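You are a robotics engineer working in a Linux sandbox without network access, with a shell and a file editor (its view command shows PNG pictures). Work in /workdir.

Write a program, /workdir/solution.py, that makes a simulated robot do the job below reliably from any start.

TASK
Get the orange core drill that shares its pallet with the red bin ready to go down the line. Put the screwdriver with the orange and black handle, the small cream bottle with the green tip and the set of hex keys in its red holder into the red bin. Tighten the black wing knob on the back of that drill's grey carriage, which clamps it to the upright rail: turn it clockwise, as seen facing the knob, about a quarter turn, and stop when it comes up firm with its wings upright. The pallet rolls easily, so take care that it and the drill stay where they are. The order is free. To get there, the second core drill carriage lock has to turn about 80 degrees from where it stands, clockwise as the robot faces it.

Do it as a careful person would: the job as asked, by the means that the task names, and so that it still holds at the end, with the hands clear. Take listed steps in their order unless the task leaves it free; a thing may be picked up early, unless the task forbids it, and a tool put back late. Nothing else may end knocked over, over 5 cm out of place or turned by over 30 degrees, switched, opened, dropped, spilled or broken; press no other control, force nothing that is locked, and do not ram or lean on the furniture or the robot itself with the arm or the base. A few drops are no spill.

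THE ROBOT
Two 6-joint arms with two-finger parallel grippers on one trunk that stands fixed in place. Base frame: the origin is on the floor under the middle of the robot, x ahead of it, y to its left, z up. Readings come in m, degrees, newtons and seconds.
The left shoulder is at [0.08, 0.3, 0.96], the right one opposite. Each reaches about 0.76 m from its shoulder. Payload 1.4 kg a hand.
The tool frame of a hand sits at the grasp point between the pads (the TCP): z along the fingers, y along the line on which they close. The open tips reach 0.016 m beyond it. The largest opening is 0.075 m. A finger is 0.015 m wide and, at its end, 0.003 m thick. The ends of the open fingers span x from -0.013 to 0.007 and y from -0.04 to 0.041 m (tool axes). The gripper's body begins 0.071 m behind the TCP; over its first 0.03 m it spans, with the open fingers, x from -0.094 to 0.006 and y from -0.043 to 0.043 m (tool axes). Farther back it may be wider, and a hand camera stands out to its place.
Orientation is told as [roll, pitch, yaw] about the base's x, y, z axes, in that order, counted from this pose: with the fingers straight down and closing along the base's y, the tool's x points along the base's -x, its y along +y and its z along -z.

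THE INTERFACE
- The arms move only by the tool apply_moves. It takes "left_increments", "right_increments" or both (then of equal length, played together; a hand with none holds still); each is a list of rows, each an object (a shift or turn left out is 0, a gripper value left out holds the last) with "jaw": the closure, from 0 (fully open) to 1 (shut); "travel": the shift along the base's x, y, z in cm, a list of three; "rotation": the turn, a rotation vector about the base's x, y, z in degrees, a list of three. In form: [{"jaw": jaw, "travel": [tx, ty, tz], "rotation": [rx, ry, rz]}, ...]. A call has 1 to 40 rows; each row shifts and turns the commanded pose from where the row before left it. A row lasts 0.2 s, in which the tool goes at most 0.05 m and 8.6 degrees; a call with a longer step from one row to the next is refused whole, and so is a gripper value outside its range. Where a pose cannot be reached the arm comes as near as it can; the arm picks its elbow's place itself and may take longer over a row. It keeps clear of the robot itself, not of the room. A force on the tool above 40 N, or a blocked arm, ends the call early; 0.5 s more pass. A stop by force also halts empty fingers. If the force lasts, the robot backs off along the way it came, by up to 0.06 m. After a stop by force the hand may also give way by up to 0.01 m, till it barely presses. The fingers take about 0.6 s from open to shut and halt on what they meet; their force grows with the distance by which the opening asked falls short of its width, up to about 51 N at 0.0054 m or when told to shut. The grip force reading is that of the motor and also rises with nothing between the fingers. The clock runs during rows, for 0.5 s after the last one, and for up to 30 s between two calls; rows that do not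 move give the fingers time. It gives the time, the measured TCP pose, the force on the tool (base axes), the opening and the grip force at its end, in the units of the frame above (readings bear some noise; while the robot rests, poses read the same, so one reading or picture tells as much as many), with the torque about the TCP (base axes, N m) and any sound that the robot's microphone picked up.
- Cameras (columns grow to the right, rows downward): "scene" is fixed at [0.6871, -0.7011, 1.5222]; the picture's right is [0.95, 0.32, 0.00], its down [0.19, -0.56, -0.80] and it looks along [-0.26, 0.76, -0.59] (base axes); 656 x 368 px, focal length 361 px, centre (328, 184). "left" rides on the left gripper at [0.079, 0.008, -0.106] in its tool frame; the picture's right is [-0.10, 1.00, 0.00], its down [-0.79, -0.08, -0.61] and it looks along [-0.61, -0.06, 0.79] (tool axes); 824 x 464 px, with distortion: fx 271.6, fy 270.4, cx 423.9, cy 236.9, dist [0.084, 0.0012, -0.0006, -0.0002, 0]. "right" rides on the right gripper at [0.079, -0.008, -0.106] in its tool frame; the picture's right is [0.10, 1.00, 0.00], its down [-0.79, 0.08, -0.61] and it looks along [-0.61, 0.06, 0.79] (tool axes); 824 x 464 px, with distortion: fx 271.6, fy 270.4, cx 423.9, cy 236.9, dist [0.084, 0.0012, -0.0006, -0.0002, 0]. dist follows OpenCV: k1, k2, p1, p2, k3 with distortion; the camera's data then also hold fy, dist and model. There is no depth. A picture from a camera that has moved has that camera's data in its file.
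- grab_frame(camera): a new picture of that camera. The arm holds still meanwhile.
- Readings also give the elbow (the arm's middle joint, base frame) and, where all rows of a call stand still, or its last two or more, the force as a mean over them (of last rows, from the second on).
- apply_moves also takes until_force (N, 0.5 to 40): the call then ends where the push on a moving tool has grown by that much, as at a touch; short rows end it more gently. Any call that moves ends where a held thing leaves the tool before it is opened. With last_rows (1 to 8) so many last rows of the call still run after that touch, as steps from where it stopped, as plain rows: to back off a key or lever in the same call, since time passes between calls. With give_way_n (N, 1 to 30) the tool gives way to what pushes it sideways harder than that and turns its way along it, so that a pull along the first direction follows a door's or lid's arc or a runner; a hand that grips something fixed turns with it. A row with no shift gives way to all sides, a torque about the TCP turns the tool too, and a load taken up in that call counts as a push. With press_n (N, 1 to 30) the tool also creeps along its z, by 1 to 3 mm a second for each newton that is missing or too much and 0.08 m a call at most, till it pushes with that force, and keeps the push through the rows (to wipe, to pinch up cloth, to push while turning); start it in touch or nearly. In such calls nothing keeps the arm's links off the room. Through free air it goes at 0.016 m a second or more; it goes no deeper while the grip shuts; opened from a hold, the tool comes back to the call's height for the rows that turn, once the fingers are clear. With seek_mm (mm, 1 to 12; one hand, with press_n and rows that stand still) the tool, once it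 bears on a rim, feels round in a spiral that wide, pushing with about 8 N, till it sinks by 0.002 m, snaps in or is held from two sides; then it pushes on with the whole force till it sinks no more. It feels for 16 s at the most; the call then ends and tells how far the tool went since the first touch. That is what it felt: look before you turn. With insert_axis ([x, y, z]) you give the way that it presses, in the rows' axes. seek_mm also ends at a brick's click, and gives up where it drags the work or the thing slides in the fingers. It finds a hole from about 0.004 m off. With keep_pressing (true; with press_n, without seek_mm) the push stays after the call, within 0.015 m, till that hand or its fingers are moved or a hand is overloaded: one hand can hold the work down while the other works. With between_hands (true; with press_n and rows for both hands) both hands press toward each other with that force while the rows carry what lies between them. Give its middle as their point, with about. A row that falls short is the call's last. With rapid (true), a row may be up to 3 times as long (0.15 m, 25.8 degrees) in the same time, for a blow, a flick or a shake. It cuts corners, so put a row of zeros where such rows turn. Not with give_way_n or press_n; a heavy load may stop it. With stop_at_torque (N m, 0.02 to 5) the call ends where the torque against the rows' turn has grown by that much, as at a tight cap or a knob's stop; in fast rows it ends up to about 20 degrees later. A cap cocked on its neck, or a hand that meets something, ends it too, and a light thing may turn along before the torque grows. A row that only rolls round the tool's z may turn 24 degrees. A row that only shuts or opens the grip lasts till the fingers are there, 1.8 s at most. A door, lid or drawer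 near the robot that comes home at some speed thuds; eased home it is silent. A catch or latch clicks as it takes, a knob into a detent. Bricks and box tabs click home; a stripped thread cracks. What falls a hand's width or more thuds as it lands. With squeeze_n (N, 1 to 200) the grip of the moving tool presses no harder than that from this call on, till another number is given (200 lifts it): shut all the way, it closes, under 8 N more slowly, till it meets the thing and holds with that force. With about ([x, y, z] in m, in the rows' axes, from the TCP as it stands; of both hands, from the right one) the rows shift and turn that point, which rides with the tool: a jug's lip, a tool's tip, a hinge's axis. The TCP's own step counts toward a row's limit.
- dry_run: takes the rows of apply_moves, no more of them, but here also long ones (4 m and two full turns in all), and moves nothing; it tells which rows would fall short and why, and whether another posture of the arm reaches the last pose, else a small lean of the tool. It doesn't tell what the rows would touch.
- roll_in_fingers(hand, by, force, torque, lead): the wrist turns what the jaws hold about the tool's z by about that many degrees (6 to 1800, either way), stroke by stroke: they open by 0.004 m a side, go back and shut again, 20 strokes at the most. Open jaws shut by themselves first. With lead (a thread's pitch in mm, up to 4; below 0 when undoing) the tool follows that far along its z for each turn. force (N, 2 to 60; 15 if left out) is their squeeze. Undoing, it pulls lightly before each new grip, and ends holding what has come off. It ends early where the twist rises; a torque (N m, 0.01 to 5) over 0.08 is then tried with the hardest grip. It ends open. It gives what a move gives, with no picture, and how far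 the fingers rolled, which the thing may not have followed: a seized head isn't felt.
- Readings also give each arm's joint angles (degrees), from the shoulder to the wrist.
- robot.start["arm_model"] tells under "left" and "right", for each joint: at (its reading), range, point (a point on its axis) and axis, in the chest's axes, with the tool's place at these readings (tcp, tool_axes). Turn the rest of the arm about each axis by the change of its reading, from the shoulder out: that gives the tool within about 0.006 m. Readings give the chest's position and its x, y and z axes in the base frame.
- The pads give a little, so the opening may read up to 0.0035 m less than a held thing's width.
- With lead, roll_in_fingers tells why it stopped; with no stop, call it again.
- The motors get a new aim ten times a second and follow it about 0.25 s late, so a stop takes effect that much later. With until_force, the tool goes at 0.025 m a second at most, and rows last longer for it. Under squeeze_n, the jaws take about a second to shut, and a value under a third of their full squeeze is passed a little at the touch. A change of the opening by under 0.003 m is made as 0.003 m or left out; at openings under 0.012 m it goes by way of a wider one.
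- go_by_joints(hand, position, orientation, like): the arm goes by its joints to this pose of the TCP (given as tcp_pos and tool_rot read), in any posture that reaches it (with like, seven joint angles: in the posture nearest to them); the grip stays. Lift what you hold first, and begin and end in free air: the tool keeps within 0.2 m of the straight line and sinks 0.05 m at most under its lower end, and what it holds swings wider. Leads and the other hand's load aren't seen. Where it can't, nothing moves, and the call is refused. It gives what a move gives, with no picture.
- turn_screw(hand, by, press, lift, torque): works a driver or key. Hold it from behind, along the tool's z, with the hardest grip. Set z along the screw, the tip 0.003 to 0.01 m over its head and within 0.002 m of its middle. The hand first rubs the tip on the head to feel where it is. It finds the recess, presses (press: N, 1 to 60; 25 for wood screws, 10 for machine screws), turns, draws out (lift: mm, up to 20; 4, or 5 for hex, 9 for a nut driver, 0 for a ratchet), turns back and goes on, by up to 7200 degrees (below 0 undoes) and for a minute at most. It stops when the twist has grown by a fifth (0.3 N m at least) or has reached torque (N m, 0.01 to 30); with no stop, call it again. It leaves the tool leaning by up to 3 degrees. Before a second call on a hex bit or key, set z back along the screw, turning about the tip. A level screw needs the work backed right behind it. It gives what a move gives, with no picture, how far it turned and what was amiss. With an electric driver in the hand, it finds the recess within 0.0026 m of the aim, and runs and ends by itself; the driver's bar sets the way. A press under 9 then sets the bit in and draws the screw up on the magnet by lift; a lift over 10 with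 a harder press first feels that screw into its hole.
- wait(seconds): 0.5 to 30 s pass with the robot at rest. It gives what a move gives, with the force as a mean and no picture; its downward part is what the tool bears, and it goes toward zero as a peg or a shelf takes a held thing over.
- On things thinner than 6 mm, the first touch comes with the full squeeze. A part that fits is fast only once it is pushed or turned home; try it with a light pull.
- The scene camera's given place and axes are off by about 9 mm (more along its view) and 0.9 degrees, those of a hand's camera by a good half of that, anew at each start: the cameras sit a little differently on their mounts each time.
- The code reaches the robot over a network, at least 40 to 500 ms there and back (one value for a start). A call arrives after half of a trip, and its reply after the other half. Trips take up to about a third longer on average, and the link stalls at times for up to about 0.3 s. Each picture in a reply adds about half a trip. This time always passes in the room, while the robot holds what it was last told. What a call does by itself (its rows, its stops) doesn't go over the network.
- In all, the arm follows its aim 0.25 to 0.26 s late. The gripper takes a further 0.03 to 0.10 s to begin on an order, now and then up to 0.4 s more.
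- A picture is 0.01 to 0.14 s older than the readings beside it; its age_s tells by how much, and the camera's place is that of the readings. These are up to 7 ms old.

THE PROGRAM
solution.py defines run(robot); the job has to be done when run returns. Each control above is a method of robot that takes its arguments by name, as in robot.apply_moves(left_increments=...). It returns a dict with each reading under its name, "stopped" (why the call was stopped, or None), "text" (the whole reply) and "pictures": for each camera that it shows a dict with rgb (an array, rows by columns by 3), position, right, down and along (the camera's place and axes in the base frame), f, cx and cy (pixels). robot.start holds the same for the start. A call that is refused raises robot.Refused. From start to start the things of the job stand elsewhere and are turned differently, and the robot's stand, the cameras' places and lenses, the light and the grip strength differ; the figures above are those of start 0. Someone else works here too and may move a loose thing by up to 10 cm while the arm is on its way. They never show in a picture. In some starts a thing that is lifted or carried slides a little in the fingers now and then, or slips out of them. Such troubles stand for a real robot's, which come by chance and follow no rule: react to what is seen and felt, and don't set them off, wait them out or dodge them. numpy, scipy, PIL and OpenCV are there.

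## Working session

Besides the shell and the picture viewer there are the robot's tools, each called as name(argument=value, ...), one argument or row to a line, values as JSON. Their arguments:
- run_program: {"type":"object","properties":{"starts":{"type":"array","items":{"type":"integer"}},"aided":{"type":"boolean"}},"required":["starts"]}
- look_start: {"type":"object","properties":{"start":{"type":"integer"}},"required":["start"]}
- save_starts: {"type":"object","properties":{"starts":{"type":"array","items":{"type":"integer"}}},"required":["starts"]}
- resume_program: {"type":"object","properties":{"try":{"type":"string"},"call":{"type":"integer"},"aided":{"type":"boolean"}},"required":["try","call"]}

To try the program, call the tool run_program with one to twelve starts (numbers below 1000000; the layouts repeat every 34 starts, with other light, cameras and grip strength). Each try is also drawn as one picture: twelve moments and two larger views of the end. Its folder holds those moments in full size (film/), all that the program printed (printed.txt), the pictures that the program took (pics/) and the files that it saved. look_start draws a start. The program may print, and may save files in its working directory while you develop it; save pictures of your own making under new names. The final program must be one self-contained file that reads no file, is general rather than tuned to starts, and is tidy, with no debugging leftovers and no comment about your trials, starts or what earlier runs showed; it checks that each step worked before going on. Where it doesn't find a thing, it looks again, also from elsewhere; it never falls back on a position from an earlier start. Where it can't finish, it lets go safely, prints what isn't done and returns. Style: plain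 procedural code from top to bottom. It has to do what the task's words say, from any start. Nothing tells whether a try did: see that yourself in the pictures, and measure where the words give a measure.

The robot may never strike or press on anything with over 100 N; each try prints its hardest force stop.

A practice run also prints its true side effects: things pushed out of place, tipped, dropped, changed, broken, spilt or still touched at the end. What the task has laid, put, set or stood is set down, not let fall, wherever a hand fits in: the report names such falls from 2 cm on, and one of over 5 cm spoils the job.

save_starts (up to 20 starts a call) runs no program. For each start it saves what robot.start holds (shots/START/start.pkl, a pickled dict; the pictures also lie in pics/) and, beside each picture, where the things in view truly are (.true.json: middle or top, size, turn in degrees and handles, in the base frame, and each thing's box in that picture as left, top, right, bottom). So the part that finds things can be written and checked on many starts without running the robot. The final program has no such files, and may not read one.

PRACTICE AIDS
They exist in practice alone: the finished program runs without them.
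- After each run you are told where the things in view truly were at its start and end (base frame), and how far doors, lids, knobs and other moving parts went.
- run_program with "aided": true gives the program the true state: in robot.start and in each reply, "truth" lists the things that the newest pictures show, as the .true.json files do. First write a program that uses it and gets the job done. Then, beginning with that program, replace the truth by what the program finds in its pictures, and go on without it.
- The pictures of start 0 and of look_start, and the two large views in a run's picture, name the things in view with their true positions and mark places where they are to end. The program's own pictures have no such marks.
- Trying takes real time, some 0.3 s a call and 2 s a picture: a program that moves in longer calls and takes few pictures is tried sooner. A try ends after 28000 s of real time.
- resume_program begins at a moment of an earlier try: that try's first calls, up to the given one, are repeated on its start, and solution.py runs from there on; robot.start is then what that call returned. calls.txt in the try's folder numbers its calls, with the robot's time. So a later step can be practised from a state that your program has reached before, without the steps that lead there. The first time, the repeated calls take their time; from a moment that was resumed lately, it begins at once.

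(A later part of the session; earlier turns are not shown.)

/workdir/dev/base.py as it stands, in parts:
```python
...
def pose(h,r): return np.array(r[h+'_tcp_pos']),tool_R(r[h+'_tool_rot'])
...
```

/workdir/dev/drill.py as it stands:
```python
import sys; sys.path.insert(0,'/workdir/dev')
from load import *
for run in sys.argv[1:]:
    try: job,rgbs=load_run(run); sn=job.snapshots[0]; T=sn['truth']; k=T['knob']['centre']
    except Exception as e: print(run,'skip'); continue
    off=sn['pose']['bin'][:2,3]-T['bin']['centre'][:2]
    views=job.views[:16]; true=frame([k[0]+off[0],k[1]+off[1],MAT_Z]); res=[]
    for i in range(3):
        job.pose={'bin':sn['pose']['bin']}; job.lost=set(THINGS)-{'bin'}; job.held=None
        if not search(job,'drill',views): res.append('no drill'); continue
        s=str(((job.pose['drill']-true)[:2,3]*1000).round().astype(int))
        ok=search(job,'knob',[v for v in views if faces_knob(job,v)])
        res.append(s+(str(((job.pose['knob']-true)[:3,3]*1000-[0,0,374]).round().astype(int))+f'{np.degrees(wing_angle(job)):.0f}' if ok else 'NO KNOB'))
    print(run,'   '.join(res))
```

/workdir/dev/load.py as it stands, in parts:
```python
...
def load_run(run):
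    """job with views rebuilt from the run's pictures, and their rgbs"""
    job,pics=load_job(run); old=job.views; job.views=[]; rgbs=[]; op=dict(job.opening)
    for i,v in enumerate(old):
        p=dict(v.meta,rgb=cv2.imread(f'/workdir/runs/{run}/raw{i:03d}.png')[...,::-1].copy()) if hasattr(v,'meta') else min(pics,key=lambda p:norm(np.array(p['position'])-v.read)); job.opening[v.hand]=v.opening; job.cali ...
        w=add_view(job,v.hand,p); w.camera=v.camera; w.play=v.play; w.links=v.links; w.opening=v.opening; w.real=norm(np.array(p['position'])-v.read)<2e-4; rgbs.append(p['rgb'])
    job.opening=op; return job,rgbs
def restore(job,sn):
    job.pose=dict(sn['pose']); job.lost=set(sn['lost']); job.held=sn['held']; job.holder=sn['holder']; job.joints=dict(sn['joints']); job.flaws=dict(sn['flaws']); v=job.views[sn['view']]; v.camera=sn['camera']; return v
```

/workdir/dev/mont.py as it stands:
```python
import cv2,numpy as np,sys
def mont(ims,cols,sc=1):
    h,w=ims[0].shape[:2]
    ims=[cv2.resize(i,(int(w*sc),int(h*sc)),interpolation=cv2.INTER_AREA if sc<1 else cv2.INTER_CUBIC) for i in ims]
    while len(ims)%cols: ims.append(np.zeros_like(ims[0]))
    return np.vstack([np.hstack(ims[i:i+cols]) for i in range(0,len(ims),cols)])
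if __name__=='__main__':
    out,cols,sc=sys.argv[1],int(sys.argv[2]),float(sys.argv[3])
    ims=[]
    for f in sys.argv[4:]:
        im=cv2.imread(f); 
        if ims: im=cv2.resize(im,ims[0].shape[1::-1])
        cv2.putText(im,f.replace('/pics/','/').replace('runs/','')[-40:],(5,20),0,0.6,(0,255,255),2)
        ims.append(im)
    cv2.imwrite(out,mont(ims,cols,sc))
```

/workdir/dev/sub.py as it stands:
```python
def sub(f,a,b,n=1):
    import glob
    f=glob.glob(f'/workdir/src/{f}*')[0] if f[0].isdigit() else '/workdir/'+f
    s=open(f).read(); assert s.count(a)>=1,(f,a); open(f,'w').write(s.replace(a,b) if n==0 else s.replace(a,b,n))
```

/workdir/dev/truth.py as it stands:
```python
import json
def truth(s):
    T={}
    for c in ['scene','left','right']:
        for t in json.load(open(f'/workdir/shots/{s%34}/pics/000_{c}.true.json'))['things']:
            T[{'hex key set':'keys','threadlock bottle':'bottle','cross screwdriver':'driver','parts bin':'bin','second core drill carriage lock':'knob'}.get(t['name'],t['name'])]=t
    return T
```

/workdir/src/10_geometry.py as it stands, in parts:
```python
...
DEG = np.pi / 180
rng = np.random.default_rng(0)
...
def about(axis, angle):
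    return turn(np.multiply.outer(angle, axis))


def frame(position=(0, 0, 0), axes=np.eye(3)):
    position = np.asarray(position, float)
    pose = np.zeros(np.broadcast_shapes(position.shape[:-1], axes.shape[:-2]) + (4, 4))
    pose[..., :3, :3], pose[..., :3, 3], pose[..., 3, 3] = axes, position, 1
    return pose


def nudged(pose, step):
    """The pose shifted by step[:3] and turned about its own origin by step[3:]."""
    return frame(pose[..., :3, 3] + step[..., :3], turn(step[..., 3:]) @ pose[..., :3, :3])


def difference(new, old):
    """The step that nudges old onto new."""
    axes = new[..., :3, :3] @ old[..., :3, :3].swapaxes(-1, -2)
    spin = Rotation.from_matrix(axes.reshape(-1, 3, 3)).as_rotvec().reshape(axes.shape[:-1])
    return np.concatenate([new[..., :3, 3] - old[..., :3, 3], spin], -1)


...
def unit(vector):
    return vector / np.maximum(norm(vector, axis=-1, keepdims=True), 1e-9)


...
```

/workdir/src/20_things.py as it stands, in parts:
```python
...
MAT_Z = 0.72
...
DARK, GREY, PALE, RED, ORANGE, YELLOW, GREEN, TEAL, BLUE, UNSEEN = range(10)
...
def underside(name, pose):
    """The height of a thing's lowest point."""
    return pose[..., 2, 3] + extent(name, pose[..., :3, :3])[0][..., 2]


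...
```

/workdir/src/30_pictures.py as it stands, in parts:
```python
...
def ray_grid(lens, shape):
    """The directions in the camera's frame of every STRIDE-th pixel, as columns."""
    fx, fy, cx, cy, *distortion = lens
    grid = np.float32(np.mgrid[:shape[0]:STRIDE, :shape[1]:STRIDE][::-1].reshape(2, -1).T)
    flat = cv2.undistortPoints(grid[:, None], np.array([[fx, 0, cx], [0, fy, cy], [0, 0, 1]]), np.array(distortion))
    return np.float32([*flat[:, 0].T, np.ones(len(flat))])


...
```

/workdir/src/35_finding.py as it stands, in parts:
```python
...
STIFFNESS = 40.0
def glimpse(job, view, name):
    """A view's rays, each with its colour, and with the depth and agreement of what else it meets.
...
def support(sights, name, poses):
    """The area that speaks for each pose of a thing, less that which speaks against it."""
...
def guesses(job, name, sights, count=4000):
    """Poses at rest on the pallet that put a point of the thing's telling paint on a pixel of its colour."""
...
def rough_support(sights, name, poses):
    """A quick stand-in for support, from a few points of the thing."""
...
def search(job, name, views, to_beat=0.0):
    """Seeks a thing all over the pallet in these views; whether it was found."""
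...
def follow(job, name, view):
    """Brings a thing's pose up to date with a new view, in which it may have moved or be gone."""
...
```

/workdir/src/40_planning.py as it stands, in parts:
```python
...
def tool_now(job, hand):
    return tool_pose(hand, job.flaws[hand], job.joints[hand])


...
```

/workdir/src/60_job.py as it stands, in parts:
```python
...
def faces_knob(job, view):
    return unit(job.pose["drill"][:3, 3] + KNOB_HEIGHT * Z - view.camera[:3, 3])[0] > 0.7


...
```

View /workdir/out/a.png

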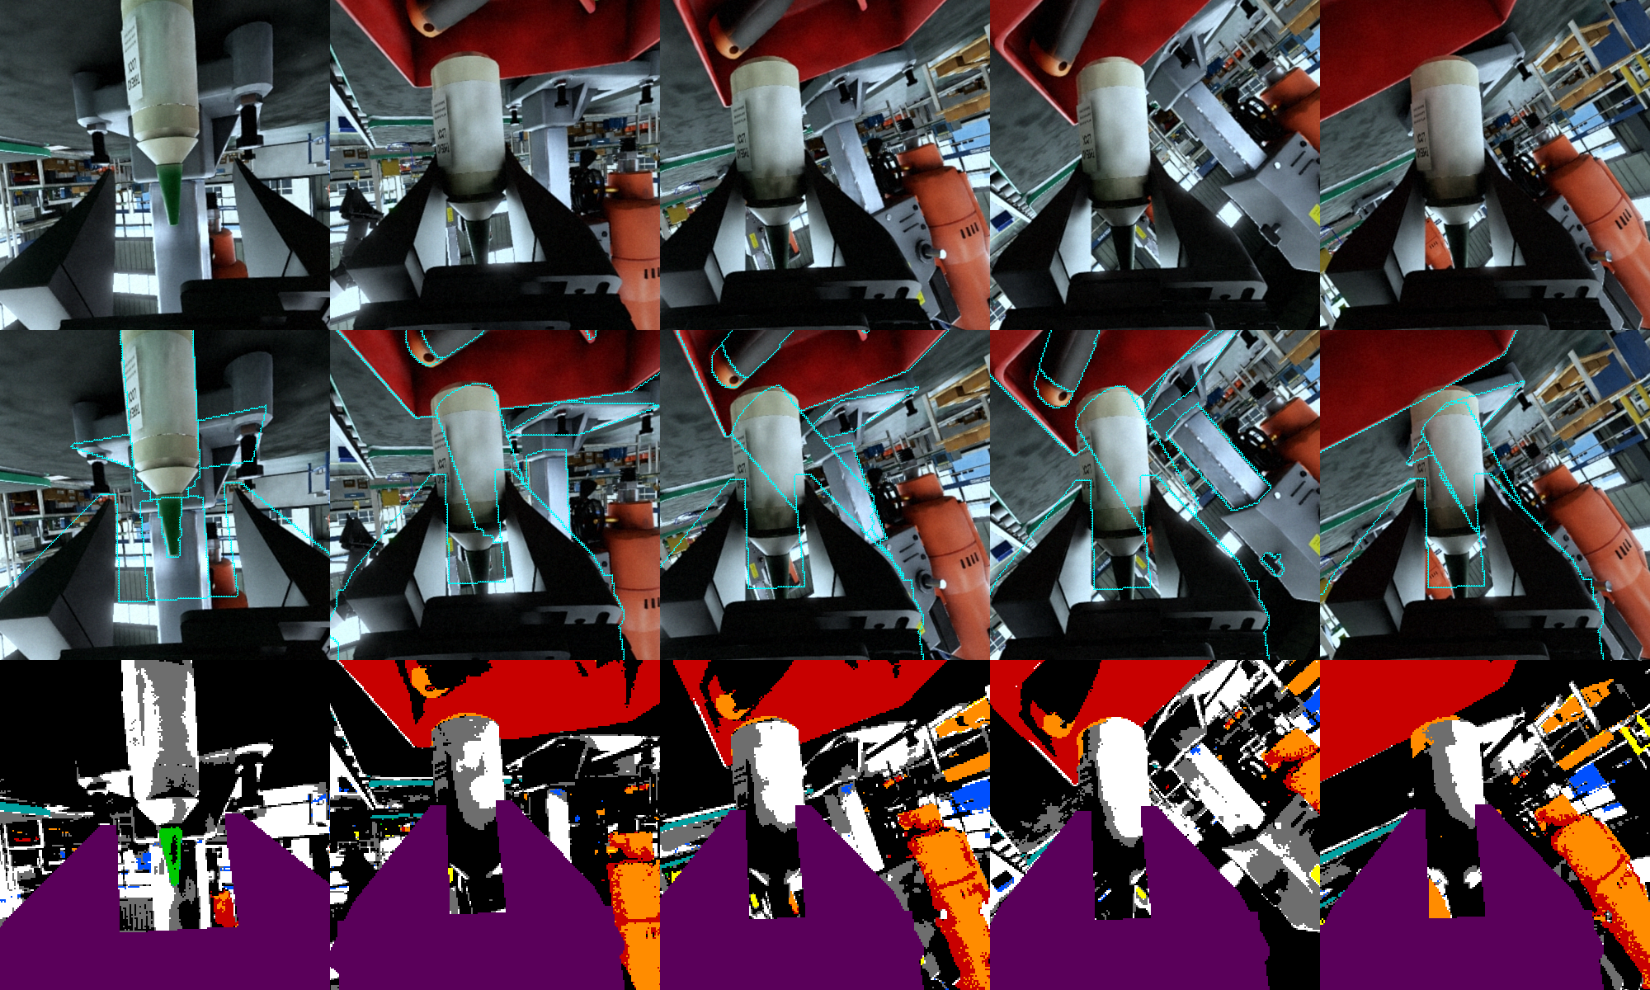

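```bash
cd /workdir; grep -h -A16 "PLAN.*bottle" runs/013_start5/log.txt | cut -c1-200 | tail -22; for d in runs/011_* runs/013_*; do echo $d; grep "grip \[" $d/log.txt | python -c "
import sys,re
for l in sys.stdin: print('   ',l[:22],re.sub(r'.*knob[^|]*\|','',l).strip())"; done | cut -c1-150 | head -120
```

```text
[  540] PLAN call 223 bottle left bin=True cost 1.6 tilt 52 open 71 spot [460.7  88.3 787. ] drop 2
[  552]   jaw left 71 -> 71.4
[  556] look 94 left links 6 play 1.3: bin -0,-5,0 -0.7 | knob LOST | bott -9,-8,0 | hex  9,-1,-4 -4.2 | scre -20,-1,-6 1.7 
[  560]   glide left [488.  -26.8 812.8] err [-0.3 -0.5 -0.2] 0.3 F [0.2, -0.5, 2.0] w 71.4
[  560] look 95 left links 6 play 1.1: bin -1,-6,0 0.4 | knob LOST | bott -7,-8,0 | hex  9,-1,-4 -3.1 | scre -20,-2,-6 2.7 
[  564]   glide left [489.9 -26.9 772.8] err [-0.6  1.  -0.8] 0.3 F [-3.3, 4.4, 3.5] w 71.4
[  566]   jaw left 0 -> 36.8
[  568]   glide left [489.1 -25.2 860.1] err [ 1.1 -0.4  0.5] 0.2 F [1.4, -1.8, -3.8] w 36.8
[  574] look 96 left links 1 play 0.2: bin -3,-4,0 0.7 | knob LOST | bott 6,-19,-6 | hex  6,1,-4 -2.8 | scre -23,-0,-6 3.1 grip [-12.1  12.3  10. ]
[  574] PLAN call 234 bottle left bin=True cost 0.8 tilt 52 open 71 spot [466.3  88.1 787. ] drop 2
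[  579] look 97 left links 4 play 0.2: bin -4,-5,0 0.4 | knob LOST | bott 14,-26,-10 | hex  6,-0,-4 -3.1 | scre -23,-1,-6 2.8 grip [-11.4  19.5  19.2]
[  579] PLAN call 236 bottle left bin=True cost 1.1 tilt 52 open 71 spot [471.3  84.3 787. ] drop 2
[  585]   glide left [457.  110.1 860. ] err [ 1.  -1.6 -0.1] 0.3 F [-3.0, 1.0, 0.8] w 36.8
[  588]    TRUTH moved hex keys [7. 2. 1.] tilt 19 
[  589]   glide left [457.  110.1 785. ] err [-0.2 -1.2  0.6] 0.5 F [3.5, -0.9, -4.7] w 36.8
[  590]    TRUTH moved bottle [-5. -4. -6.] tilt 28 
[  590]   jaw left 50 -> 49.8
[  592]   glide left [446.5 112.9 811.1] err [ 1.7 -0.   1.9] 0.7 F [3.5, -0.8, -2.4] w 49.8
[  593]    TRUTH moved bottle [-18.  -4.  -6.] tilt 42 
[  593]   glide left [448.2 112.9 873. ] err [0.3 0.2 2.8] 0.7 F [0.0, 0.9, -1.9] w 49.8
[  593] look 98 left links 2 play 0.6: bin -1,-6,0 1.0 | knob LOST | bott 3,-2,1 | hex  1,-3,-4 -8.5 | scre -22,-5,-6 5.4 
[  600] END bin -1,-6,0 1.0 | knob LOST | bott 3,-2,1 | hex  1,-3,-4 -8.5 | scre -22,-5,-6 5.4 real 1285 cpu 229 views 99
runs/011_start10
    [  138] look 21 right  bott 4,5,2 | hex  3,7,0 0.1 | scre -1,7,1 -4.5 grip [-10.    0.3  -6.5]
    [  177] look 25 right  bott 19,13,0 | hex  21,28,0 3.5 | scre 16,7,18 -0.9 grip [-36.2  -2.    8.3]
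    [  218] look 29 left l bott 6,5,0 | hex  5,6,0 0.3 | scre 4,6,2 0.7 grip [-23.4   0.   25.9]
    [  254] look 33 left l bott 6,4,0 | hex  5,6,4 0.4 | scre 9,-5,-15 -3.6 grip [13.3 -0.1 -6. ]
    [  293] look 37 left l bott 1,-12,-6 | hex  2,7,-6 1.4 | scre 4,-0,-15 -3.4 grip [ -9.  -13.8   9.2]
    [  299] look 38 left l bott -0,-13,-4 | hex  3,8,-6 2.3 | scre 4,-1,-15 -3.4 grip [ -7.9 -14.6   9.7]
runs/011_start17
    [  142] look 21 right  bott -7,10,0 | hex  -9,6,0 0.4 | scre -10,7,0 1.2 grip [-64.8  -0.7   2. ]
    [  187] look 25 left l bott -7,11,0 | hex  -10,6,0 1.0 | scre -9,8,0 1.2 grip [-24.8   0.1  15.9]
    [  229] look 29 left l bott -10,9,0 | hex  -7,7,0 -1.4 | scre 6,6,-20 2.1 grip [-9.   0.  15.1]
    [  245] look 30 left l bott -10,9,0 | hex  -8,6,3 1.5 | scre 6,5,-20 2.4 grip [-9.   0.3 15.2]
    [  260] look 31 left l bott -10,9,0 | hex  -7,6,3 0.6 | scre 6,4,-20 1.5 grip [-9.6  0.7 15. ]
    [  276] look 32 left l bott -10,9,0 | hex  -7,6,3 1.2 | scre 7,5,-20 1.7 grip [-9.1  0.4 15.6]
    [  291] look 33 left l bott -10,9,0 | hex  -8,6,2 0.8 | scre 7,4,-21 0.7 grip [-9.2  0.5 15.6]
    [  308] look 34 left l bott -10,9,0 | hex  -7,7,3 0.8 | scre 6,4,-21 0.7 grip [-9.4  0.4 15.5]
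    [  326] look 35 left l bott -10,9,0 | hex  -6,9,5 1.4 | scre 7,6,-21 0.2 grip [-9.3  0.4 15.9]
    [  342] look 36 left l bott -10,9,0 | hex  -7,8,5 1.5 | scre 9,5,-21 0.5 grip [-9.3  1.2 15.7]
    [  360] look 37 left l bott -10,9,0 | hex  -7,8,6 2.2 | scre 8,5,-21 0.1 grip [-9.1  0.1 15.5]
    [  377] look 38 left l bott -10,9,0 | hex  -7,8,5 1.9 | scre 8,4,-21 -0.7 grip [-8.8  0.5 15.6]
    [  394] look 39 left l bott -10,9,0 | hex  -7,10,8 3.0 | scre 8,6,-21 -0.6 grip [-8.5  0.8 15.7]
    [  410] look 40 left l bott -10,9,0 | hex  -7,9,9 3.0 | scre 9,5,-21 0.2 grip [-8.6  1.  15.6]
    [  427] look 41 left l bott -10,9,0 | hex  -7,9,9 2.8 | scre 10,5,-21 -0.3 grip [-8.4  0.4 15.5]
    [  445] look 42 left l bott -10,9,0 | hex  -7,10,10 3.4 | scre 10,5,-21 1.3 grip [-7.7  0.5 16.1]
    [  462] look 43 left l bott -10,9,0 | hex  -7,9,9 3.6 | scre 9,5,-21 1.3 grip [-7.1  0.8 16.3]
    [  478] look 44 left l bott -10,9,0 | hex  -6,10,9 3.0 | scre 10,5,-21 0.5 grip [-6.6  0.8 16.8]
    [  495] look 45 left l bott -10,9,0 | hex  -7,10,8 3.6 | scre 9,5,-21 0.6 grip [-6.2  1.1 16.7]
    [  512] look 46 left l bott -10,9,0 | hex  -6,12,9 3.9 | scre 12,7,-20 -0.3 grip [-5.9  1.4 16.9]
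    [  530] look 47 left l bott -10,9,0 | hex  -7,11,10 4.4 | scre 11,5,-21 0.5 grip [-5.8  1.1 16.7]
    [  548] look 48 left l bott -10,9,0 | hex  -7,11,14 6.2 | scre 11,5,-21 0.4 grip [-5.6  1.  16.6]
    [  566] look 49 left l bott -10,9,0 | hex  -7,11,13 5.2 | scre 11,5,-21 0.5 grip [-5.4  1.4 16.7]
    [  584] look 50 left l bott -10,9,0 | hex  -7,12,12 5.4 | scre 12,6,-21 1.1 grip [-5.1  1.5 17. ]
    [  601] look 51 left l bott -10,9,0 | hex  -6,13,14 6.7 | scre 11,5,-21 0.4 grip [-4.7  1.7 17.3]
runs/011_start2
    [  128] look 21 right  bott -6,-2,0 | hex  -5,-3,0 1.1 | scre -4,-2,2 0.4 grip [11.3  0.7  1.2]
    [  175] look 25 left l bott -4,-2,0 | hex  -6,-4,0 0.5 | scre -7,-0,1 1.0 grip [ 23.4   1.4 -15.6]
    [  218] look 29 left l bott -7,-3,15 | hex  -5,-3,-1 -4.0 | scre -3,-3,-3 -1.1 grip [2.3 1.8 0.5]
    [  230] look 30 left l bott -9,-2,13 | hex  -6,-3,-1 -3.6 | scre -3,-2,-3 -0.5 grip [6.1 1.3 0.6]
runs/011_start21
    [  137] look 21 left l bott -1,-2,0 | hex  -3,-0,0 -1.5 | scre -3,0,2 -0.3 grip [-22.2   0.   26.3]
    [  176] look 25 left l bott -3,-2,0 | hex  -1,0,-1 0.1 | scre -1,-9,-10 -0.5 grip [11.8  0.3 -6.7]
    [  221] look 29 right  bott -10,12,0 | hex  2,4,1 -0.9 | scre 0,0,-5 -5.5 grip [-6.9 12.7  1.7]
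runs/011_start30
    [  134] look 21 right  bott -21,-3,0 | hex  -16,-5,0 -0.5 | scre -18,-3,-1 -0.1 grip [-30.   0.  26.]
    [  174] look 25 right  bott -17,-5,0 | hex  -15,-2,1 -0.7 | scre -11,-5,-15 0.8 grip [-40.9   0.1  18.3]
    [  221] look 29 left l bott -30,-15,-5 | hex  -11,-4,0 -0.9 | scre -8,-4,-17 2.6 grip [-11.1 -17.4   0.4]
    [  227] look 30 left l bott -29,-16,-1 | hex  -11,-5,0 -0.5 | scre -9,-4,-17 3.0 grip [-11.2 -16.3  -0.3]
runs/011_start9
    [  139] look 21 right  bott -10,-1,0 | hex  -16,0,0 -1.3 | scre -14,1,2 0.9 grip [-34.1   0.2  13.5]
    [  208] look 27 right  bott 0,6,-4 | hex  -12,-1,0 -0.5 | scre -10,9,-19 2.1 grip [-11.4  14.3  -0.3]
    [  212] look 28 right  bott 2,6,-1 | hex  -12,-1,0 -0.6 | scre -10,9,-19 2.0 grip [-11.6  14.7   0.8]
    [  317] look 37 left l bott -10,-0,0 | hex  -10,-4,2 -2.7 | scre -11,-17,-16 2.0 grip [-20.2  -0.3  38.5]
    [  333] look 38 left l bott -10,0,0 | hex  -9,-7,7 -4.7 | scre -11,-17,-16 2.0 grip [-20.1  -0.8  39.4]
    [  348] look 39 left l bott -10,0,0 | hex  -10,-7,7 -4.5 | scre -11,-17,-16 2.0 grip [-20.5  -2.1  39.3]
    [  364] look 40 left l bott -11,1,0 | hex  -10,-7,7 -4.8 | scre -11,-17,-16 2.0 grip [-21.1  -1.9  39.1]
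    [  380] look 41 left l bott -11,0,0 | hex  -10,-8,8 -4.3 | scre -11,-17,-16 2.0 grip [-22.   -2.5  39. ]
    [  396] look 42 left l bott -11,0,0 | hex  -9,-9,9 -4.9 | scre -11,-17,-16 2.0 grip [-22.2  -2.9  39. ]
    [  412] look 43 left l bott -12,0,0 | hex  -10,-9,9 -5.1 | scre -11,-17,-16 2.0 grip [-22.   -2.8  39.2]
    [  428] look 44 left l bott -12,-0,0 | hex  -9,-10,10 -5.8 | scre -11,-17,-16 2.0 grip [-21.9  -2.2  39.6]
    [  444] look 45 left l bott -12,1,0 | hex  -9,-10,10 -5.4 | scre -11,-17,-16 2.0 grip [-21.9  -2.5  39.5]
    [  460] look 46 left l bott -12,1,0 | hex  -9,-9,10 -5.5 | scre -11,-16,-16 2.0 grip [-21.9  -2.7  39.6]
    [  477] look 47 left l bott -12,1,0 | hex  -9,-10,10 -5.6 | scre -11,-16,-16 2.0 grip [-21.8  -3.   39.9]
    [  492] look 48 left l bott -12,1,0 | hex  -9,-9,10 -6.2 | scre -11,-16,-16 2.0 grip [-22.   -3.3  39.7]
    [  508] look 49 left l bott -12,1,0 | hex  -9,-10,10 -5.7 | scre -11,-16,-16 2.0 grip [-21.7  -3.4  39.8]
    [  524] look 50 left l bott -12,1,0 | hex  -9,-10,9 -7.2 | scre -11,-16,-16 2.0 grip [-21.7  -3.7  39.8]
    [  540] look 51 left l bott -13,1,0 | hex  -9,-10,9 -6.7 | scre -11,-16,-16 2.0 grip [-21.3  -4.2  40.4]
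    [  556] look 52 left l bott -13,1,0 | hex  -9,-11,11 -8.1 | scre -11,-16,-16 2.0 grip [-21.1  -3.9  40.7]
    [  572] look 53 left l bott -13,1,0 | hex  -8,-10,11 -7.9 | scre -11,-16,-16 2.0 grip [-21.4  -3.   40.7]
    [  588] look 54 left l bott -13,1,0 | hex  -8,-10,11 -7.2 | scre -11,-16,-16 2.0 grip [-21.4  -3.7  40.5]
runs/013_start1
    [  171] look 24 left l bott -1,-2,0 | hex  -1,0,0 -0.8 | scre -3,-5,3 -0.8 grip [-8.2  0.2 20.2]
    [  209] look 28 left l bott -0,-6,0 | hex  2,-2,0 -1.0 | scre -2,-4,-3 -0.4 grip [ 6.6  0.5 -3.1]
    [  247] look 32 left l bott -8,-18,-9 | hex  3,-6,-7 0.9 | scre -1,-4,-4 1.6 grip [ -9.1 -13.2  11.8]
    [  254] look 33 left l bott -14,-18,-7 | hex  2,-6,-6 2.0 | scre -1,-4,-4 1.2 grip [ -8.8 -14.4  12.4]
runs/013_start17
    [  152] look 21 right  bott -7,7,0 | hex  -9,6,0 0.2 | scre -10,4,1 0.7 grip [-56.3   0.5  19.3]
    [  197] look 25 left l bott -12,6,0 | hex  -9,5,0 -0.1 | scre -7,7,-1 1.4 grip [10.7  0.1 -1.9]
    [  242] look 29 right  bott -9,8,0 | hex  -8,6,-1 0.1 | scre -12,8,-0 -1.5 grip [-1.7  0.3  8.5]
    [  292] look 33 left l bott -6,3,0 | hex  -6,8,-1 -0.1 | scre -7,10,-0 -1.4 grip [ 0.3 -0.5  6.3]
    [  339] look 37 left l bott -11,-15,-3 | hex  -6,7,-0 -0.9 | scre -8,9,-0 -2.3 grip [ -6.4 -14.6  17.4]
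    [  347] look 38 left l bott 14,1,3 | hex  -5,6,-0 0.2 | scre -7,8,-0 -1.2 grip [ -2.5 -13.8  18.1]
runs/013_start3
    [  177] look 23 right  bott -11,-0,0 | hex  -13,-4,0 -1.2 | scre -16,-1,4 1.5 grip [-17.8   0.2  17.5]
    [  234] look 27 left l bott -9,-3,0 | hex  -10,-2,-2 -0.1 | scre -11,-4,-10 -1.4 grip [18.  -0.2  0.3]
    [  284] look 31 right  bott -6,14,-3 | hex  -7,2,-3 -0.3 | scre -5,1,-9 -0.9 grip [ 1.4 12.4 10. ]
    [  290] look 32 right  bott -0,11,-0 | hex  -7,-0,-3 -0.3 | scre -6,-1,-9 -0.9 grip [ 1.4 13.4 10.4]
runs/013_start4
    [  138] look 21 left l bott -5,5,0 | hex  -6,3,0 0.1 | scre -8,-1,3 -0.7 grip [-26.5   0.5  30.9]
    [  181] look 25 right  bott -3,6,0 | hex  -9,1,-1 -0.2 | scre -7,7,-3 0.9 grip [-1.1  0.5  9.1]
    [  224] look 29 left l bott 2,-17,0 | hex  -7,3,1 0.2 | scre -9,1,-3 1.3 grip [4.2 1.7 0.3]
    [  269] look 34 left l bott 11,-3,-4 | hex  -7,4,-11 -0.1 | scre -11,2,-3 3.6 grip [-8.  15.6 15.1]
    [  275] look 35 left l bott 22,14,3 | hex  -7,2,-11 0.0 | scre -11,0,-3 4.8 grip [-0.7 32.8  6.8]
    [  281] look 36 left l bott 19,1,8 | hex  -7,2,-11 -0.1 | scre -10,-0,-4 5.2 grip [-3.8 24.6 14.1]
    [  296] look 37 left l bott 21,1,4 | hex  -7,2,-11 -0.2 | scre -11,0,-4 5.9 grip [-4.1 25.2 15. ]
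    [  302] look 38 left l bott 31,-9,5 | hex  -6,3,-11 -0.7 | scre -11,0,-5 5.1 grip [-16.6  24.4  31.2]
    [  307] look 39 left l bott 32,-13,1 | hex  -6,4,-11 -0.4 | scre -12,2,-5 5.3 grip [-15.4  27.3  31.6]
runs/013_start5
    [  485] look 88 right  bott -6,-6,0 | hex  -2,-6,0 -2.2 | scre -5,-6,1 -0.9 grip [-24.5   0.5  18.8]
    [  525] look 92 right  bott -9,-4,0 | hex  -2,-5,0 -1.3 | scre -6,-4,-4 -0.9 grip [-23.7   1.4  25.8]
    [  574] look 96 left l bott 6,-19,-6 | hex  6,1,-4 -2.8 | scre -23,-0,-6 3.1 grip [-12.1  12.3  10. ]
    [  579] look 97 left l bott 14,-26,-10 | hex  6,-0,-4 -3.1 | scre -23,-1,-6 2.8 grip [-11.4  19.5  19.2]
runs/013_start6
    [  155] look 21 right  bott -14,-1,0 | hex  -14,-1,0 1.4 | scre -16,3,-2 0.6 grip [ 44.2   0.4 -13.7]
    [  212] look 26 left l bott -11,-3,0 | hex  -14,-1,0 -0.1 | scre -18,1,1 0.7 grip [-22.6   0.   17.1]
    [  255] look 30 left l bott -13,-5,0 | hex  -12,-1,-1 0.2 | scre -18,1,-3 1.0 grip [-17.4  -1.3  15.9]
    [  300] look 34 left l bott 8,4,-7 | hex  -8,-0,-1 -0.4 | scre -16,2,-4 0.9 grip [ 0.1 -2.9 24.6]
runs/013_start7
    [  216] look 28 right  bott 3,-1,0 | hex  4,0,0 -0.5 | scre 0,-1,-0 -1.1 grip [-42.5   1.1 -13.9]
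    [  260] look 32 left l bott 5,-1,0 | hex  3,0,0 0.0 | scre -1,0,1 -0.3 grip [-28.8  -0.4  20. ]
    [  298] look 36 left l bott 4,-3,0 | hex  3,1,-1 -0.4 | scre -2,1,-4 0.3 grip [-1.5  0.   7.4]
    [  340] look 40 right  bott -7,12,-2 | hex  8,3,-5 1.0 | scre -2,10,-3 0.8 grip [-9.7 10.9  3.3]
    [  346] look 41 right  bott -6,14,0 | hex  8,2,-5 1.1 | scre -2,9,-3 0.9 grip [-9.2 12.1  3.7]
runs/013_start9
    [  147] look 21 left l bott -15,-3,0 | hex  -15,-1,0 -1.4 | scre -15,2,-0 -0.9 grip [-30.4   0.1  33.8]
    [  198] look 25 left l bott -11,-2,0 | hex  -17,-1,3 2.4 | scre -14,2,-3 -1.2 grip [-23.   -0.9  35.7]
    [  239] look 29 left l bott -10,-6,0 | hex  -16,1,0 0.1 | scre -14,2,-3 -1.1 grip [ 7.6  0.5 -1.3]
    [  323] look 36 right  bott -11,0,1 | hex  -16,-1,-8 1.0 | scre -15,3,-4 -3.7 grip [-4.7  0.9 -0.4]
```

```bash
cd /workdir; cat > dev/mkheld.py <<'E'
import sys; sys.path.insert(0,'/workdir/dev')
from load import *
import gzip,copy
cases=[]
for run in sys.argv[1:]:
    job,rgbs=load_run(run); last=None
    for sn in job.snapshots:
        if sn['held']==sn['name']:
            if last!=sn['held']:
                v=copy.copy(restore(job,sn)); v.ways=None; v.shade=v.bare=v.links=None
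                cases.append(dict(run=run,sn=sn,view=v,rgb=rgbs[sn['view']]))
        last=sn['held']
pickle.dump(cases,open('out/held.pkl','wb')); print(len(cases))
E
OMP_NUM_THREADS=1 python dev/mkheld.py $(ls runs | grep -E '^01[13]_')
cat > dev/held.py <<'E'
import sys; sys.path.insert(0,'/workdir/dev')
from load import *
cases=pickle.load(open('/workdir/out/held.pkl','rb'))
for name in sys.argv[1:]:
  R=[]
  for c in cases:
    sn=c['sn']; v=c['view']
    if sn['name']!=name: continue
    v.ways=ray_grid(v.lens,v.shape)
    job=SimpleNamespace(views={sn['view']:v}); restore(job,sn); tool=tool_now(job,job.holder); p0=job.pose[name]; job.grip=inv(tool)@p0
    down=unit(tool[:3,:3]@(tool[:3,:3].T@-Z*[1,0,1])); row=[]
    for pert in (np.eye(4),frame(-0.015*down),tool@frame(axes=about(Y,0.2))@inv(tool)):
        job.pose[name]=pert@p0; follow(job,name,v)
        d=difference(inv(tool)@job.pose[name],inv(tool)@p0); row+=[*(d[:3]*1000),np.degrees(d[4]),(job.pose[name]-p0)[2,3]*1000]
    R.append(row); g=(sn['pose']['bin'][2,3]-sn['truth']['bin']['centre'][2])
    print(f"{c['run']:12s} {sn['view']:3d} true dz {(sn['truth'][name]['centre'][2]-p0[2,3])*1000:4.0f} |",' | '.join(' '.join(f'{x:4.0f}' for x in row[i:i+5]) for i in (0,5,10)))
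  print(name,'rms',np.sqrt((np.array(R)**2).mean(0)).round(1))
E
python - <<'E'
import sys; sys.path.insert(0,'/workdir/dev')
from sub import sub
sub('35','''        axes = tool_now(job, job.holder)[:3, :3].T
        shifts, turns = 0.003 * axes, 2.5 * DEG * axes
''','''        # Between the pads a thing can only slide downward and pivot.
        across = tool_now(job, job.holder)[:3, 1]
        down = unit(across * across[2] - Z)
        shifts, turns = np.array([0.004 * down, 0.001 * np.cross(down, across)]), 2.5 * DEG * across[None]
''')
E
OMP_NUM_THREADS=1 python dev/held.py bottle
```

```text
50
011_start10   21 true dz   -1 |   -0   -0   -0   -0    0 |   -4    0   -4    1    6 |   -1    0    2   12   -0
011_start10   37 true dz   -5 |    3    0    2    0   -3 |    3   -0    3   -0   -4 |    1   -0    4   11   -3
011_start2    29 true dz  -19 |   13    0   18   -5  -22 |   13    0   17   -6  -21 |   12    0   18   -4  -22
011_start21   29 true dz   -3 |   -2    0   -1   -0    2 |   -6    0   -5    1    8 |   -2    0    0   11    2
011_start30   29 true dz    0 |   -2   -0   -1   -1    2 |   -9   -0   -7    1   11 |   -3   -0    2   11    1
011_start9    27 true dz   -0 |   -1    0   -1   -0    1 |   -7    0   -6    0    9 |   -1   -0    2   12   -1
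013_start1    32 true dz    0 |   -1    0   -1   -1    2 |   -0    0    1   -5   -1 |   -3    0   -0   10    2
013_start17   37 true dz    1 |   -2    0   -1    0    2 |   -7    0   -3   -0    8 |   -2    0   -0   12    2
013_start3    31 true dz   -0 |   -3    0   -2   -1    3 |   -6    0   -4    1    8 |   -3    0   -3   11    4
013_start4    34 true dz    1 |   -4    0   -2   -0    5 |   -7    0   -4    0    8 |   -5    0   -3   11    6
013_start5    96 true dz   -3 |   -1    0   -0   -0    0 |    2    0    4  -10   -4 |   -2    0    2   11    0
013_start6    34 true dz    0 |   -2    0   -1   -0    2 |   -1   -0    4   -6   -1 |   -1   -0   -1   12    1
013_start7    40 true dz   -0 |   -2    0   -1   -0    2 |   -6   -0   -4    0    8 |   -2   -0    1   11    1
013_start9    36 true dz    0 |   -2   -0   -1   -0    2 |   -6    0   -5    0    8 |   -2    0   -1   11    2
bottle rms [ 3.9  0.   5.   1.3  6.3  6.4  0.   6.1  3.8  8.8  4.   0.   5.3 10.9  6.3]
```

```bash
cd /workdir; export OMP_NUM_THREADS=1; (python dev/held.py "hex keys" > out/d1.txt & python dev/held.py screwdriver > out/d2.txt; wait); cat out/d1.txt out/d2.txt;  python - <<'E'
import sys; sys.path.insert(0,'/workdir/dev')
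from sub import sub
sub('35','''    for other in sorted(job.pose.keys() - job.lost - {name, "knob"})''','''    if name == job.held == "bottle":
        colours = np.where(colours == DARK, UNSEEN, colours)
    for other in sorted(job.pose.keys() - job.lost - {name, "knob"})''')
E
python dev/held.py bottle
```

```text
011_start10   33 true dz   -4 |    1    0    1    0   -2 |  -10   -0  -10   -0   14 |   -2   -0   -3   12    3
011_start17   29 true dz   -1 |    1    0    1    0   -1 |  -11    0  -11    0   15 |    4    0    2   11   -4
011_start2    25 true dz   -0 |    0    0    1    1   -1 |   -1   -0    3    1   -2 |    2    0    7    7   -7
011_start21   25 true dz    2 |   -1   -0   -0    0    1 |   -9   -0   -8   -1   12 |   -0    0   -1   11    1
011_start30   25 true dz    1 |   -1    0   -2    0    2 |   -3    0  -10   -0   10 |   -1    0   -3    4    3
011_start9    37 true dz   -2 |    2    0    1   -0   -2 |    5    0    5    8   -7 |    8    0    3   11   -8
013_start1    28 true dz    0 |   -0    0   -0    1    0 |   -8    0  -11   -1   13 |    1    0    1   11   -1
013_start17   29 true dz    1 |   -1    0   -1    0    1 |   -0    0    0    3    0 |    3    0    2   11   -4
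013_start17   33 true dz    1 |    0    0    0    0   -0 |   -0    0   -1   -1    1 |    2    0    1   10   -1
013_start3    27 true dz    4 |   -1   -0   -2    0    2 |   -2   -0   -3   -1    4 |   -0   -0   -4   11    4
013_start4    25 true dz    1 |   -0    0   -1   -0    1 |    0    0   -0   -0    0 |    4    0    2   10   -4
013_start4    29 true dz    0 |   -1    0   -1    1    2 |   -8    0  -12    0   14 |   -0    0   -2   12    2
013_start5    92 true dz    0 |    1   -0    1    0   -1 |   -9    0  -12    0   14 |    6    0    5   11   -8
013_start6    30 true dz    1 |    0    0    0    1   -0 |   -4    0   -8   -0    9 |    3   -0    3   11   -4
013_start7    36 true dz    1 |   -1    0   -1    1    2 |   -6   -0  -12   -1   13 |    3    0    3   10   -4
013_start9    25 true dz   -2 |   -2    0   -2    1    3 |  -11    0  -11   -0   15 |    8    0    4   12   -8
013_start9    29 true dz   -1 |   -0    0   -1   -0    1 |   -1   -0    0    1    0 |    0   -0   -0   11    0
hex keys rms [ 0.9  0.   1.2  0.6  1.5  6.6  0.   8.2  2.1 10.4  3.8  0.   3.3 10.5  4.7]
011_start10   25 true dz  -19 |    2    0   11   10   -9 |    2    0    7    5   -5 |    2    0   10   12   -8
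011_start10   29 true dz   -2 |   -0    0   -1    1    1 |   -5    0   -9   -3   11 |    7   -0    7    9   -9
011_start17   21 true dz   -1 |   -0    0    1    1   -1 |    0    0    7    5   -7 |    2    0   11   11  -10
011_start17   25 true dz   -0 |    0    0    1    0   -1 |    2    0    4    3   -4 |    5    0    8    9   -8
011_start2    21 true dz   -3 |    1    0    1    1   -1 |  -10    0  -10   -1   12 |   -0    0   -2   11    1
011_start21   21 true dz   -1 |   -1    0   -1    1    1 |   -5    0   -9   -3   11 |    8    0    7    8  -10
011_start30   21 true dz    0 |    0    0   -0    1    0 |   -5    0  -11   -2   12 |    7    0    7    9   -9
011_start9    21 true dz   -3 |    1    0    4    1   -3 |    3    0    5    5   -5 |    4   -0    9   10   -9
013_start1    24 true dz   -2 |   -2    0   -2    2    2 |   -8   -0  -10   -1   12 |    6   -0    3    9   -6
013_start17   21 true dz   -2 |    0   -0    1    2   -1 |    2    0    5    5   -5 |    5    0    9   10   -9
013_start17   25 true dz   -0 |    0    0    0   -0   -0 |    1    0    1    6   -1 |   -1    0   -2   11    2
013_start3    23 true dz   -3 |   -2    0   -1    1    2 |   -8    0   -8   -2   11 |    6   -0    5    9   -8
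013_start4    21 true dz   -3 |   -1    0   -1    0    1 |   -6    0   -9   -3   10 |    9   -0    7    9  -11
013_start5    88 true dz   -2 |    0    0    1    2   -1 |   -4    0  -12   -2   11 |    5    0    6    9   -6
013_start6    21 true dz    2 |    0    0    0   -0   -0 |   -0    0   -1    0    1 |   -2    0   -6   12    6
013_start6    26 true dz   -1 |   -1    0   -0    2    1 |   -5   -0  -11   -2   11 |    5   -0    6    9   -7
013_start7    28 true dz   -0 |   -0    0    0    0   -0 |   -2    0   -1    2   -0 |   -2    0    8   12   -8
013_start7    32 true dz   -0 |   -0    0   -1    1    1 |   -5    0  -11   -1   12 |    6   -0    7    9   -9
013_start9    21 true dz    0 |   -1    0   -1    1    1 |   -6    0   -9   -3   11 |    9    0    7    9  -11
screwdriver rms [ 0.8  0.   2.7  2.6  2.4  4.8  0.   8.3  3.1  9.1  5.4  0.   7.1 10.   8.2]
011_start10   21 true dz   -1 |    1   -0    1    1   -2 |    2    0    0    3   -2 |   -0    0    3   11   -2
011_start10   37 true dz   -5 |    2   -0    1    1   -3 |    3    0    1    2   -3 |   -0   -0    3   11   -2
011_start2    29 true dz  -19 |   12    0   16   -4  -20 |   12    0   14   -3  -18 |    2   -0    3   12   -4
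011_start21   29 true dz   -3 |   -2   -0   -1   -0    2 |   -8   -0   -6    1   10 |   -3    0   -0   12    2
011_start30   29 true dz    0 |   -1   -0   -1    0    2 |   -2   -0   -3    5    4 |   -3    0    1   12    2
011_start9    27 true dz   -0 |   -0    0   -0    0    1 |   -1    0   -3    5    3 |   -1   -0    2   11   -1
013_start1    32 true dz    0 |   -2    0   -2   -0    2 |   -8    0   -8    0   11 |   -4    0   -1   10    4
013_start17   37 true dz    1 |    0    0    0    0   -0 |  -11    0   -5   -0   12 |    1    0    0   11   -1
013_start3    31 true dz   -0 |   -2    0   -1   -0    2 |   -9    0   -6    0   11 |   -3    0   -3   11    4
013_start4    34 true dz    1 |   -4    0   -3   -0    5 |  -10    0   -7    0   12 |   -5    0   -3   11    5
013_start5    96 true dz   -3 |   -1    0   -0   -0    1 |  -10    0   -8   -0   12 |   -2    0    1   11    1
013_start6    34 true dz    0 |   -2    0   -1   -0    2 |   -8    0   -4    0    9 |   -1   -0   -2   12    2
013_start7    40 true dz   -0 |   -0   -0   -0    0    1 |   -1    0   -3    7    2 |   -0   -0    2   12   -1
013_start9    36 true dz    0 |   -2    0   -1   -0    2 |   -7    0   -5    1    9 |   -3    0   -1   11    3
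bottle rms [ 3.7  0.   4.5  1.1  5.8  7.5  0.   6.1  2.9  9.6  2.5  0.   2.  11.4  2.7]
```

```bash
cd /workdir; export OMP_NUM_THREADS=1; python - <<'E'
import sys; sys.path.insert(0,'/workdir/dev')
from sub import sub
sub('35','''    if name == job.held == "bottle":
        colours = np.where(colours == DARK, UNSEEN, colours)
''','')
sub('35','0.004 * down','0.005 * down')
E
cat > dev/knob2.py <<'E'
import sys; sys.path.insert(0,'/workdir/dev')
from load import *
for run in sys.argv[1:]:
    job,rgbs=load_run(run); sn=job.snapshots[0]
    views=job.views[:16]; job.pose=dict(sn['pose']); job.lost=set(); job.held=None
    vs=[v for v in views if faces_knob(job,v)]; search(job,'knob',vs); true=job.pose.pop('knob')
    S=[glimpse(job,v,'knob') for v in vs]; P=guesses(job,'knob',S); sc=rough_support(S,'knob',np.r_[[true],P])
    o=np.argsort(-sc[1:])[:6]
    print(run,'true',sc[0],[(tuple(((P[i]-true)[:3,3]*1000).round().astype(int).tolist()),int(sc[1+i])) for i in o])
E
python dev/knob2.py 010_start16 011_start30 011_start17
```

```text
010_start16 true 268.0 [((2, 0, 0), 271), ((2, 2, 0), 262), ((1, 0, 0), 259), ((-2, 2, -1), 259), ((-3, -1, 0), 257), ((-3, 3, -1), 251)]
011_start30 true 307.0 [((-2, 1, -1), 357), ((0, 1, -1), 354), ((-3, 2, -1), 351), ((-3, 3, -1), 351), ((0, 1, -1), 351), ((-1, 2, -1), 347)]
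011_start17 true 286.0 [((-5, -1, -1), 342), ((-4, 0, 0), 342), ((-2, -1, 0), 342), ((-7, 1, -1), 338), ((-3, -2, -1), 338), ((-5, 1, -1), 338)]
```

```bash
cd /workdir; export OMP_NUM_THREADS=1; python - <<'E'
import sys; sys.path.insert(0,'/workdir/dev')
from sub import sub
sub('35','''    mean, spread = np.zeros(len(nudges)), np.eye(len(nudges))
    for _ in range(rounds):
        steps = rng.multivariate_normal(mean, spread, count)
        poses = nudged(pose, steps @ nudges)
        sunk = np.maximum(MAT_Z - underside(name, poses), 0) / 0.001
        scores = support(sights, name, poses) - STIFFNESS * ((steps**2).sum(1) + sunk**2)
        best = steps[np.argsort(-scores)[:count // 5]]
        spread = 0.3 * spread + 0.7 * (best - mean).T @ (best - mean) / len(best)
        mean = best.mean(0)
    return nudged(pose, mean @ nudges)
''','''    def ranked(steps):
        poses = nudged(pose, steps @ nudges)
        sunk = np.maximum(MAT_Z - underside(name, poses), 0) / 0.001
        return steps[np.argsort(STIFFNESS * ((steps**2).sum(1) + sunk**2) - support(sights, name, poses))]
    mean, spread = np.zeros(len(nudges)), np.eye(len(nudges))
    for _ in range(rounds):
        best = ranked(rng.multivariate_normal(mean, spread, count))[:count // 5]
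        spread = 0.3 * spread + 0.7 * (best - mean).T @ (best - mean) / len(best)
        mean = best.mean(0)
    return nudged(pose, ranked(np.array([mean, 0 * mean]))[0] @ nudges)
''')
sub('35','0.004 * np.eye(3), 8 * DEG','0.003 * np.eye(3), 8 * DEG')
sub('35','size=(3 * count, 6)','size=(count, 6)')
E
(python dev/drill.py 010_start12 010_start16 011_start10 011_start17 011_start2 011_start21 011_start30 011_start9 > out/d1.txt &  python dev/drill.py 013_start1 013_start17 013_start3 013_start4 013_start5 013_start6 013_start7 013_start9 > out/d2.txt; wait); cat out/d1.txt out/d2.txt; grep -A14 "PLAN.*screwdriver" runs/013_start3/log.txt | cut -c1-200 | tail -18; python dev/sagfit.py $(ls runs | grep -E '^01[13]_') | tail -30
```

```text
010_start12 [-1  2][ 0  4 -1]-3   [-4  5][0 3 0]-1   [-9  4][ 0  4 -1]-2
010_start16 [-4 -2][-2 -2  0]1   [-4 -2][-3 -2  0]-0   [-1  1][-2 -1  0]0
011_start10 [0 6][-1  3 -1]1   [ 0 -3][ 1  2 -1]2   [3 0][ 1  2 -1]2
011_start17 [0 5][ 2  1 -1]0   [-3  3][ 2  0 -1]-1   [-2  0][ 0  1 -1]0
011_start2 [-1  4][-2  2 -2]-2   [0 2][-1  2 -2]1   [0 3][-2  2 -2]4
011_start21 [-1  7][-1  2 -1]2   [-4  3][-1  2 -1]2   [-2  4][-2  3 -2]2
011_start30 [-7  3][ 0 -3  0]1   [-4  6][ 0 -2  0]-0   [-1  4][ 0 -3  0]-2
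011_start9 [-2  1][-3  1 -2]0   [-3  4][-1  2 -2]1   [-3  5][ 0  1 -2]0
013_start1 [-3  0][-3  0 -1]0   [-3  5][-3  0 -1]1   [-1  3][-3  1 -1]0
013_start17 [2 0][ 1  0 -1]1   [ 0 -1][ 1  0 -1]-1   [-2  4][ 0 -1 -1]-0
013_start3 [-4  2][-4  0 -3]-3   [-3  2][-5  1 -3]-0   [-4  7][-5  1 -3]-1
013_start4 [-3 -5][-2 -1 -1]4   [-3  2][-4 -1 -1]1   [-3  2][-5 -1 -1]1
013_start5 [0 0][-3  0 -1]-0   [ 0 -1][-3 -1 -2]-1   [0 1][-2 -1 -2]-1
013_start6 [-5  4][-4 -2 -2]1   [-15   3][-6 -1 -1]2   [-4  1][-4 -1 -1]2
013_start7 [-16   6][-2  2 -2]-2   [-10   7][-1  2 -2]-0   [-12   4][-2  2 -2]-1
013_start9 [-2  2][-1  0 -2]2   [0 2][-1  0 -2]0   [-5  2][-1  0 -1]1
[  169]   jaw right 0 -> 29.1
[  171]   glide right [ 604.3 -313.9  827.6] err [-1.2  0.1 -0.7] 0.0 F [-0.2, 0.2, -2.7] w 29.1
[  177] look 23 right links 0 play 0.0: bin -10,2,0 2.5 | knob -11,3,-2 0.0 | bott -11,-0,0 | hex  -13,-4,0 -1.2 | scre -16,-1,4 1.5 grip [-17.8   0.2  17.5]
[  177] PLAN call 73 screwdriver right bin=True cost 8.6 tilt 44 open 63 spot [583.   96.4 747. ] drop 8
[  184]   glide right [568.2  76.3 821.8] err [-0.2 -0.3 -3.5] 0.2 F [2.8, 1.4, -2.1] w 29.1
[  189]   glide right [568.2  76.3 746.8] err [ 4.   4.4 11.1] 1.7 F [-7.3, -4.6, 4.3] w 28.7
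[  191]   jaw right 42 -> 41.7
[  193]   glide right [571.5  77.2 781.7] err [-0.4 -1.9 -1.7] 0.4 F [-0.4, 0.0, -2.0] w 41.7
[  195]   glide right [571.   75.3 840.1] err [-1.5 -1.3 -3.6] 0.2 F [-0.9, -0.3, -2.3] w 41.7
[  195] look 24 right links 4 play 0.6: bin -10,5,0 1.6 | knob -11,3,-1 0.0 | bott -11,-1,0 | hex  -13,-5,0 -1.2 | scre -9,6,-12 0.7 
[  195] PLAN call 83 hex keys left bin=True cost 18.4 tilt 27 open 57 spot [560.  134.6 752.5] drop 15
[  208]   jaw left 57 -> 56.8
[  213] look 25 left links 6 play 0.8: bin -11,-1,0 1.1 | knob -11,3,-1 0.0 | bott -10,-2,0 | hex  -14,-3,0 -0.0 | scre -10,0,-10 0.1 
[  217]   glide left [ 532.2 -109.   782.6] err [ 0.2 -0.5 -0.6] 0.4 F [-1.3, -1.0, 1.6] w 56.8
[  217] look 26 left links 6 play 1.3: bin -10,-1,0 1.0 | knob -11,3,-1 0.0 | bott -9,-3,0 | hex  -12,-2,0 0.2 | scre -9,1,-10 0.0 
[  224]   glide left [ 534.9 -113.1  743.4] err [-2.  -0.2 -1.3] 0.4 F [2.6, -2.3, -2.1] w 56.8
[  226]    TRUTH moved hex keys [0. 2. 2.] tilt 7 
[  226]   jaw left 0 -> 36.0
None 523
 j 0 [0.16 0.02] res 0.23
 j 1 [0.58 0.03] res 0.49
 j 2 [ 0.39 -0.03] res 0.72
 j 3 [0.32 0.01] res 0.62
 j 4 [0.31 0.  ] res 0.29
 j 5 [0.27 0.01] res 0.39
bottle 80
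 j 0 weight -0.0 unit deg 0.0 res 0.22 27
 j 1 weight 0.15 unit deg 0.39 res 0.66 50
 j 2 weight 1.27 unit deg 0.26 res 0.54 61
 j 3 weight 0.26 unit deg 0.76 res 0.47 59
 j 4 weight 0.69 unit deg 0.33 res 0.28 34
 j 5 weight 0.87 unit deg 0.08 res 0.29 39
screwdriver 84
 j 0 weight 0.0 unit deg 0.0 res 0.19 22
 j 1 weight 0.47 unit deg 0.38 res 0.66 48
 j 2 weight 1.45 unit deg 0.23 res 1.11 58
 j 3 weight 0.67 unit deg 0.44 res 0.74 60
 j 4 weight 0.8 unit deg 0.26 res 0.29 27
 j 5 weight 1.22 unit deg 0.07 res 0.62 24
hex keys 271
 j 0 weight -0.0 unit deg 0.0 res 0.3 34
 j 1 weight 1.29 unit deg 0.45 res 0.74 124
 j 2 weight -0.13 unit deg 0.29 res 0.88 128
 j 3 weight 2.11 unit deg 1.01 res 0.6 167
 j 4 weight 0.57 unit deg 0.16 res 0.51 38
 j 5 weight -0.42 unit deg 0.02 res 0.36 35
```

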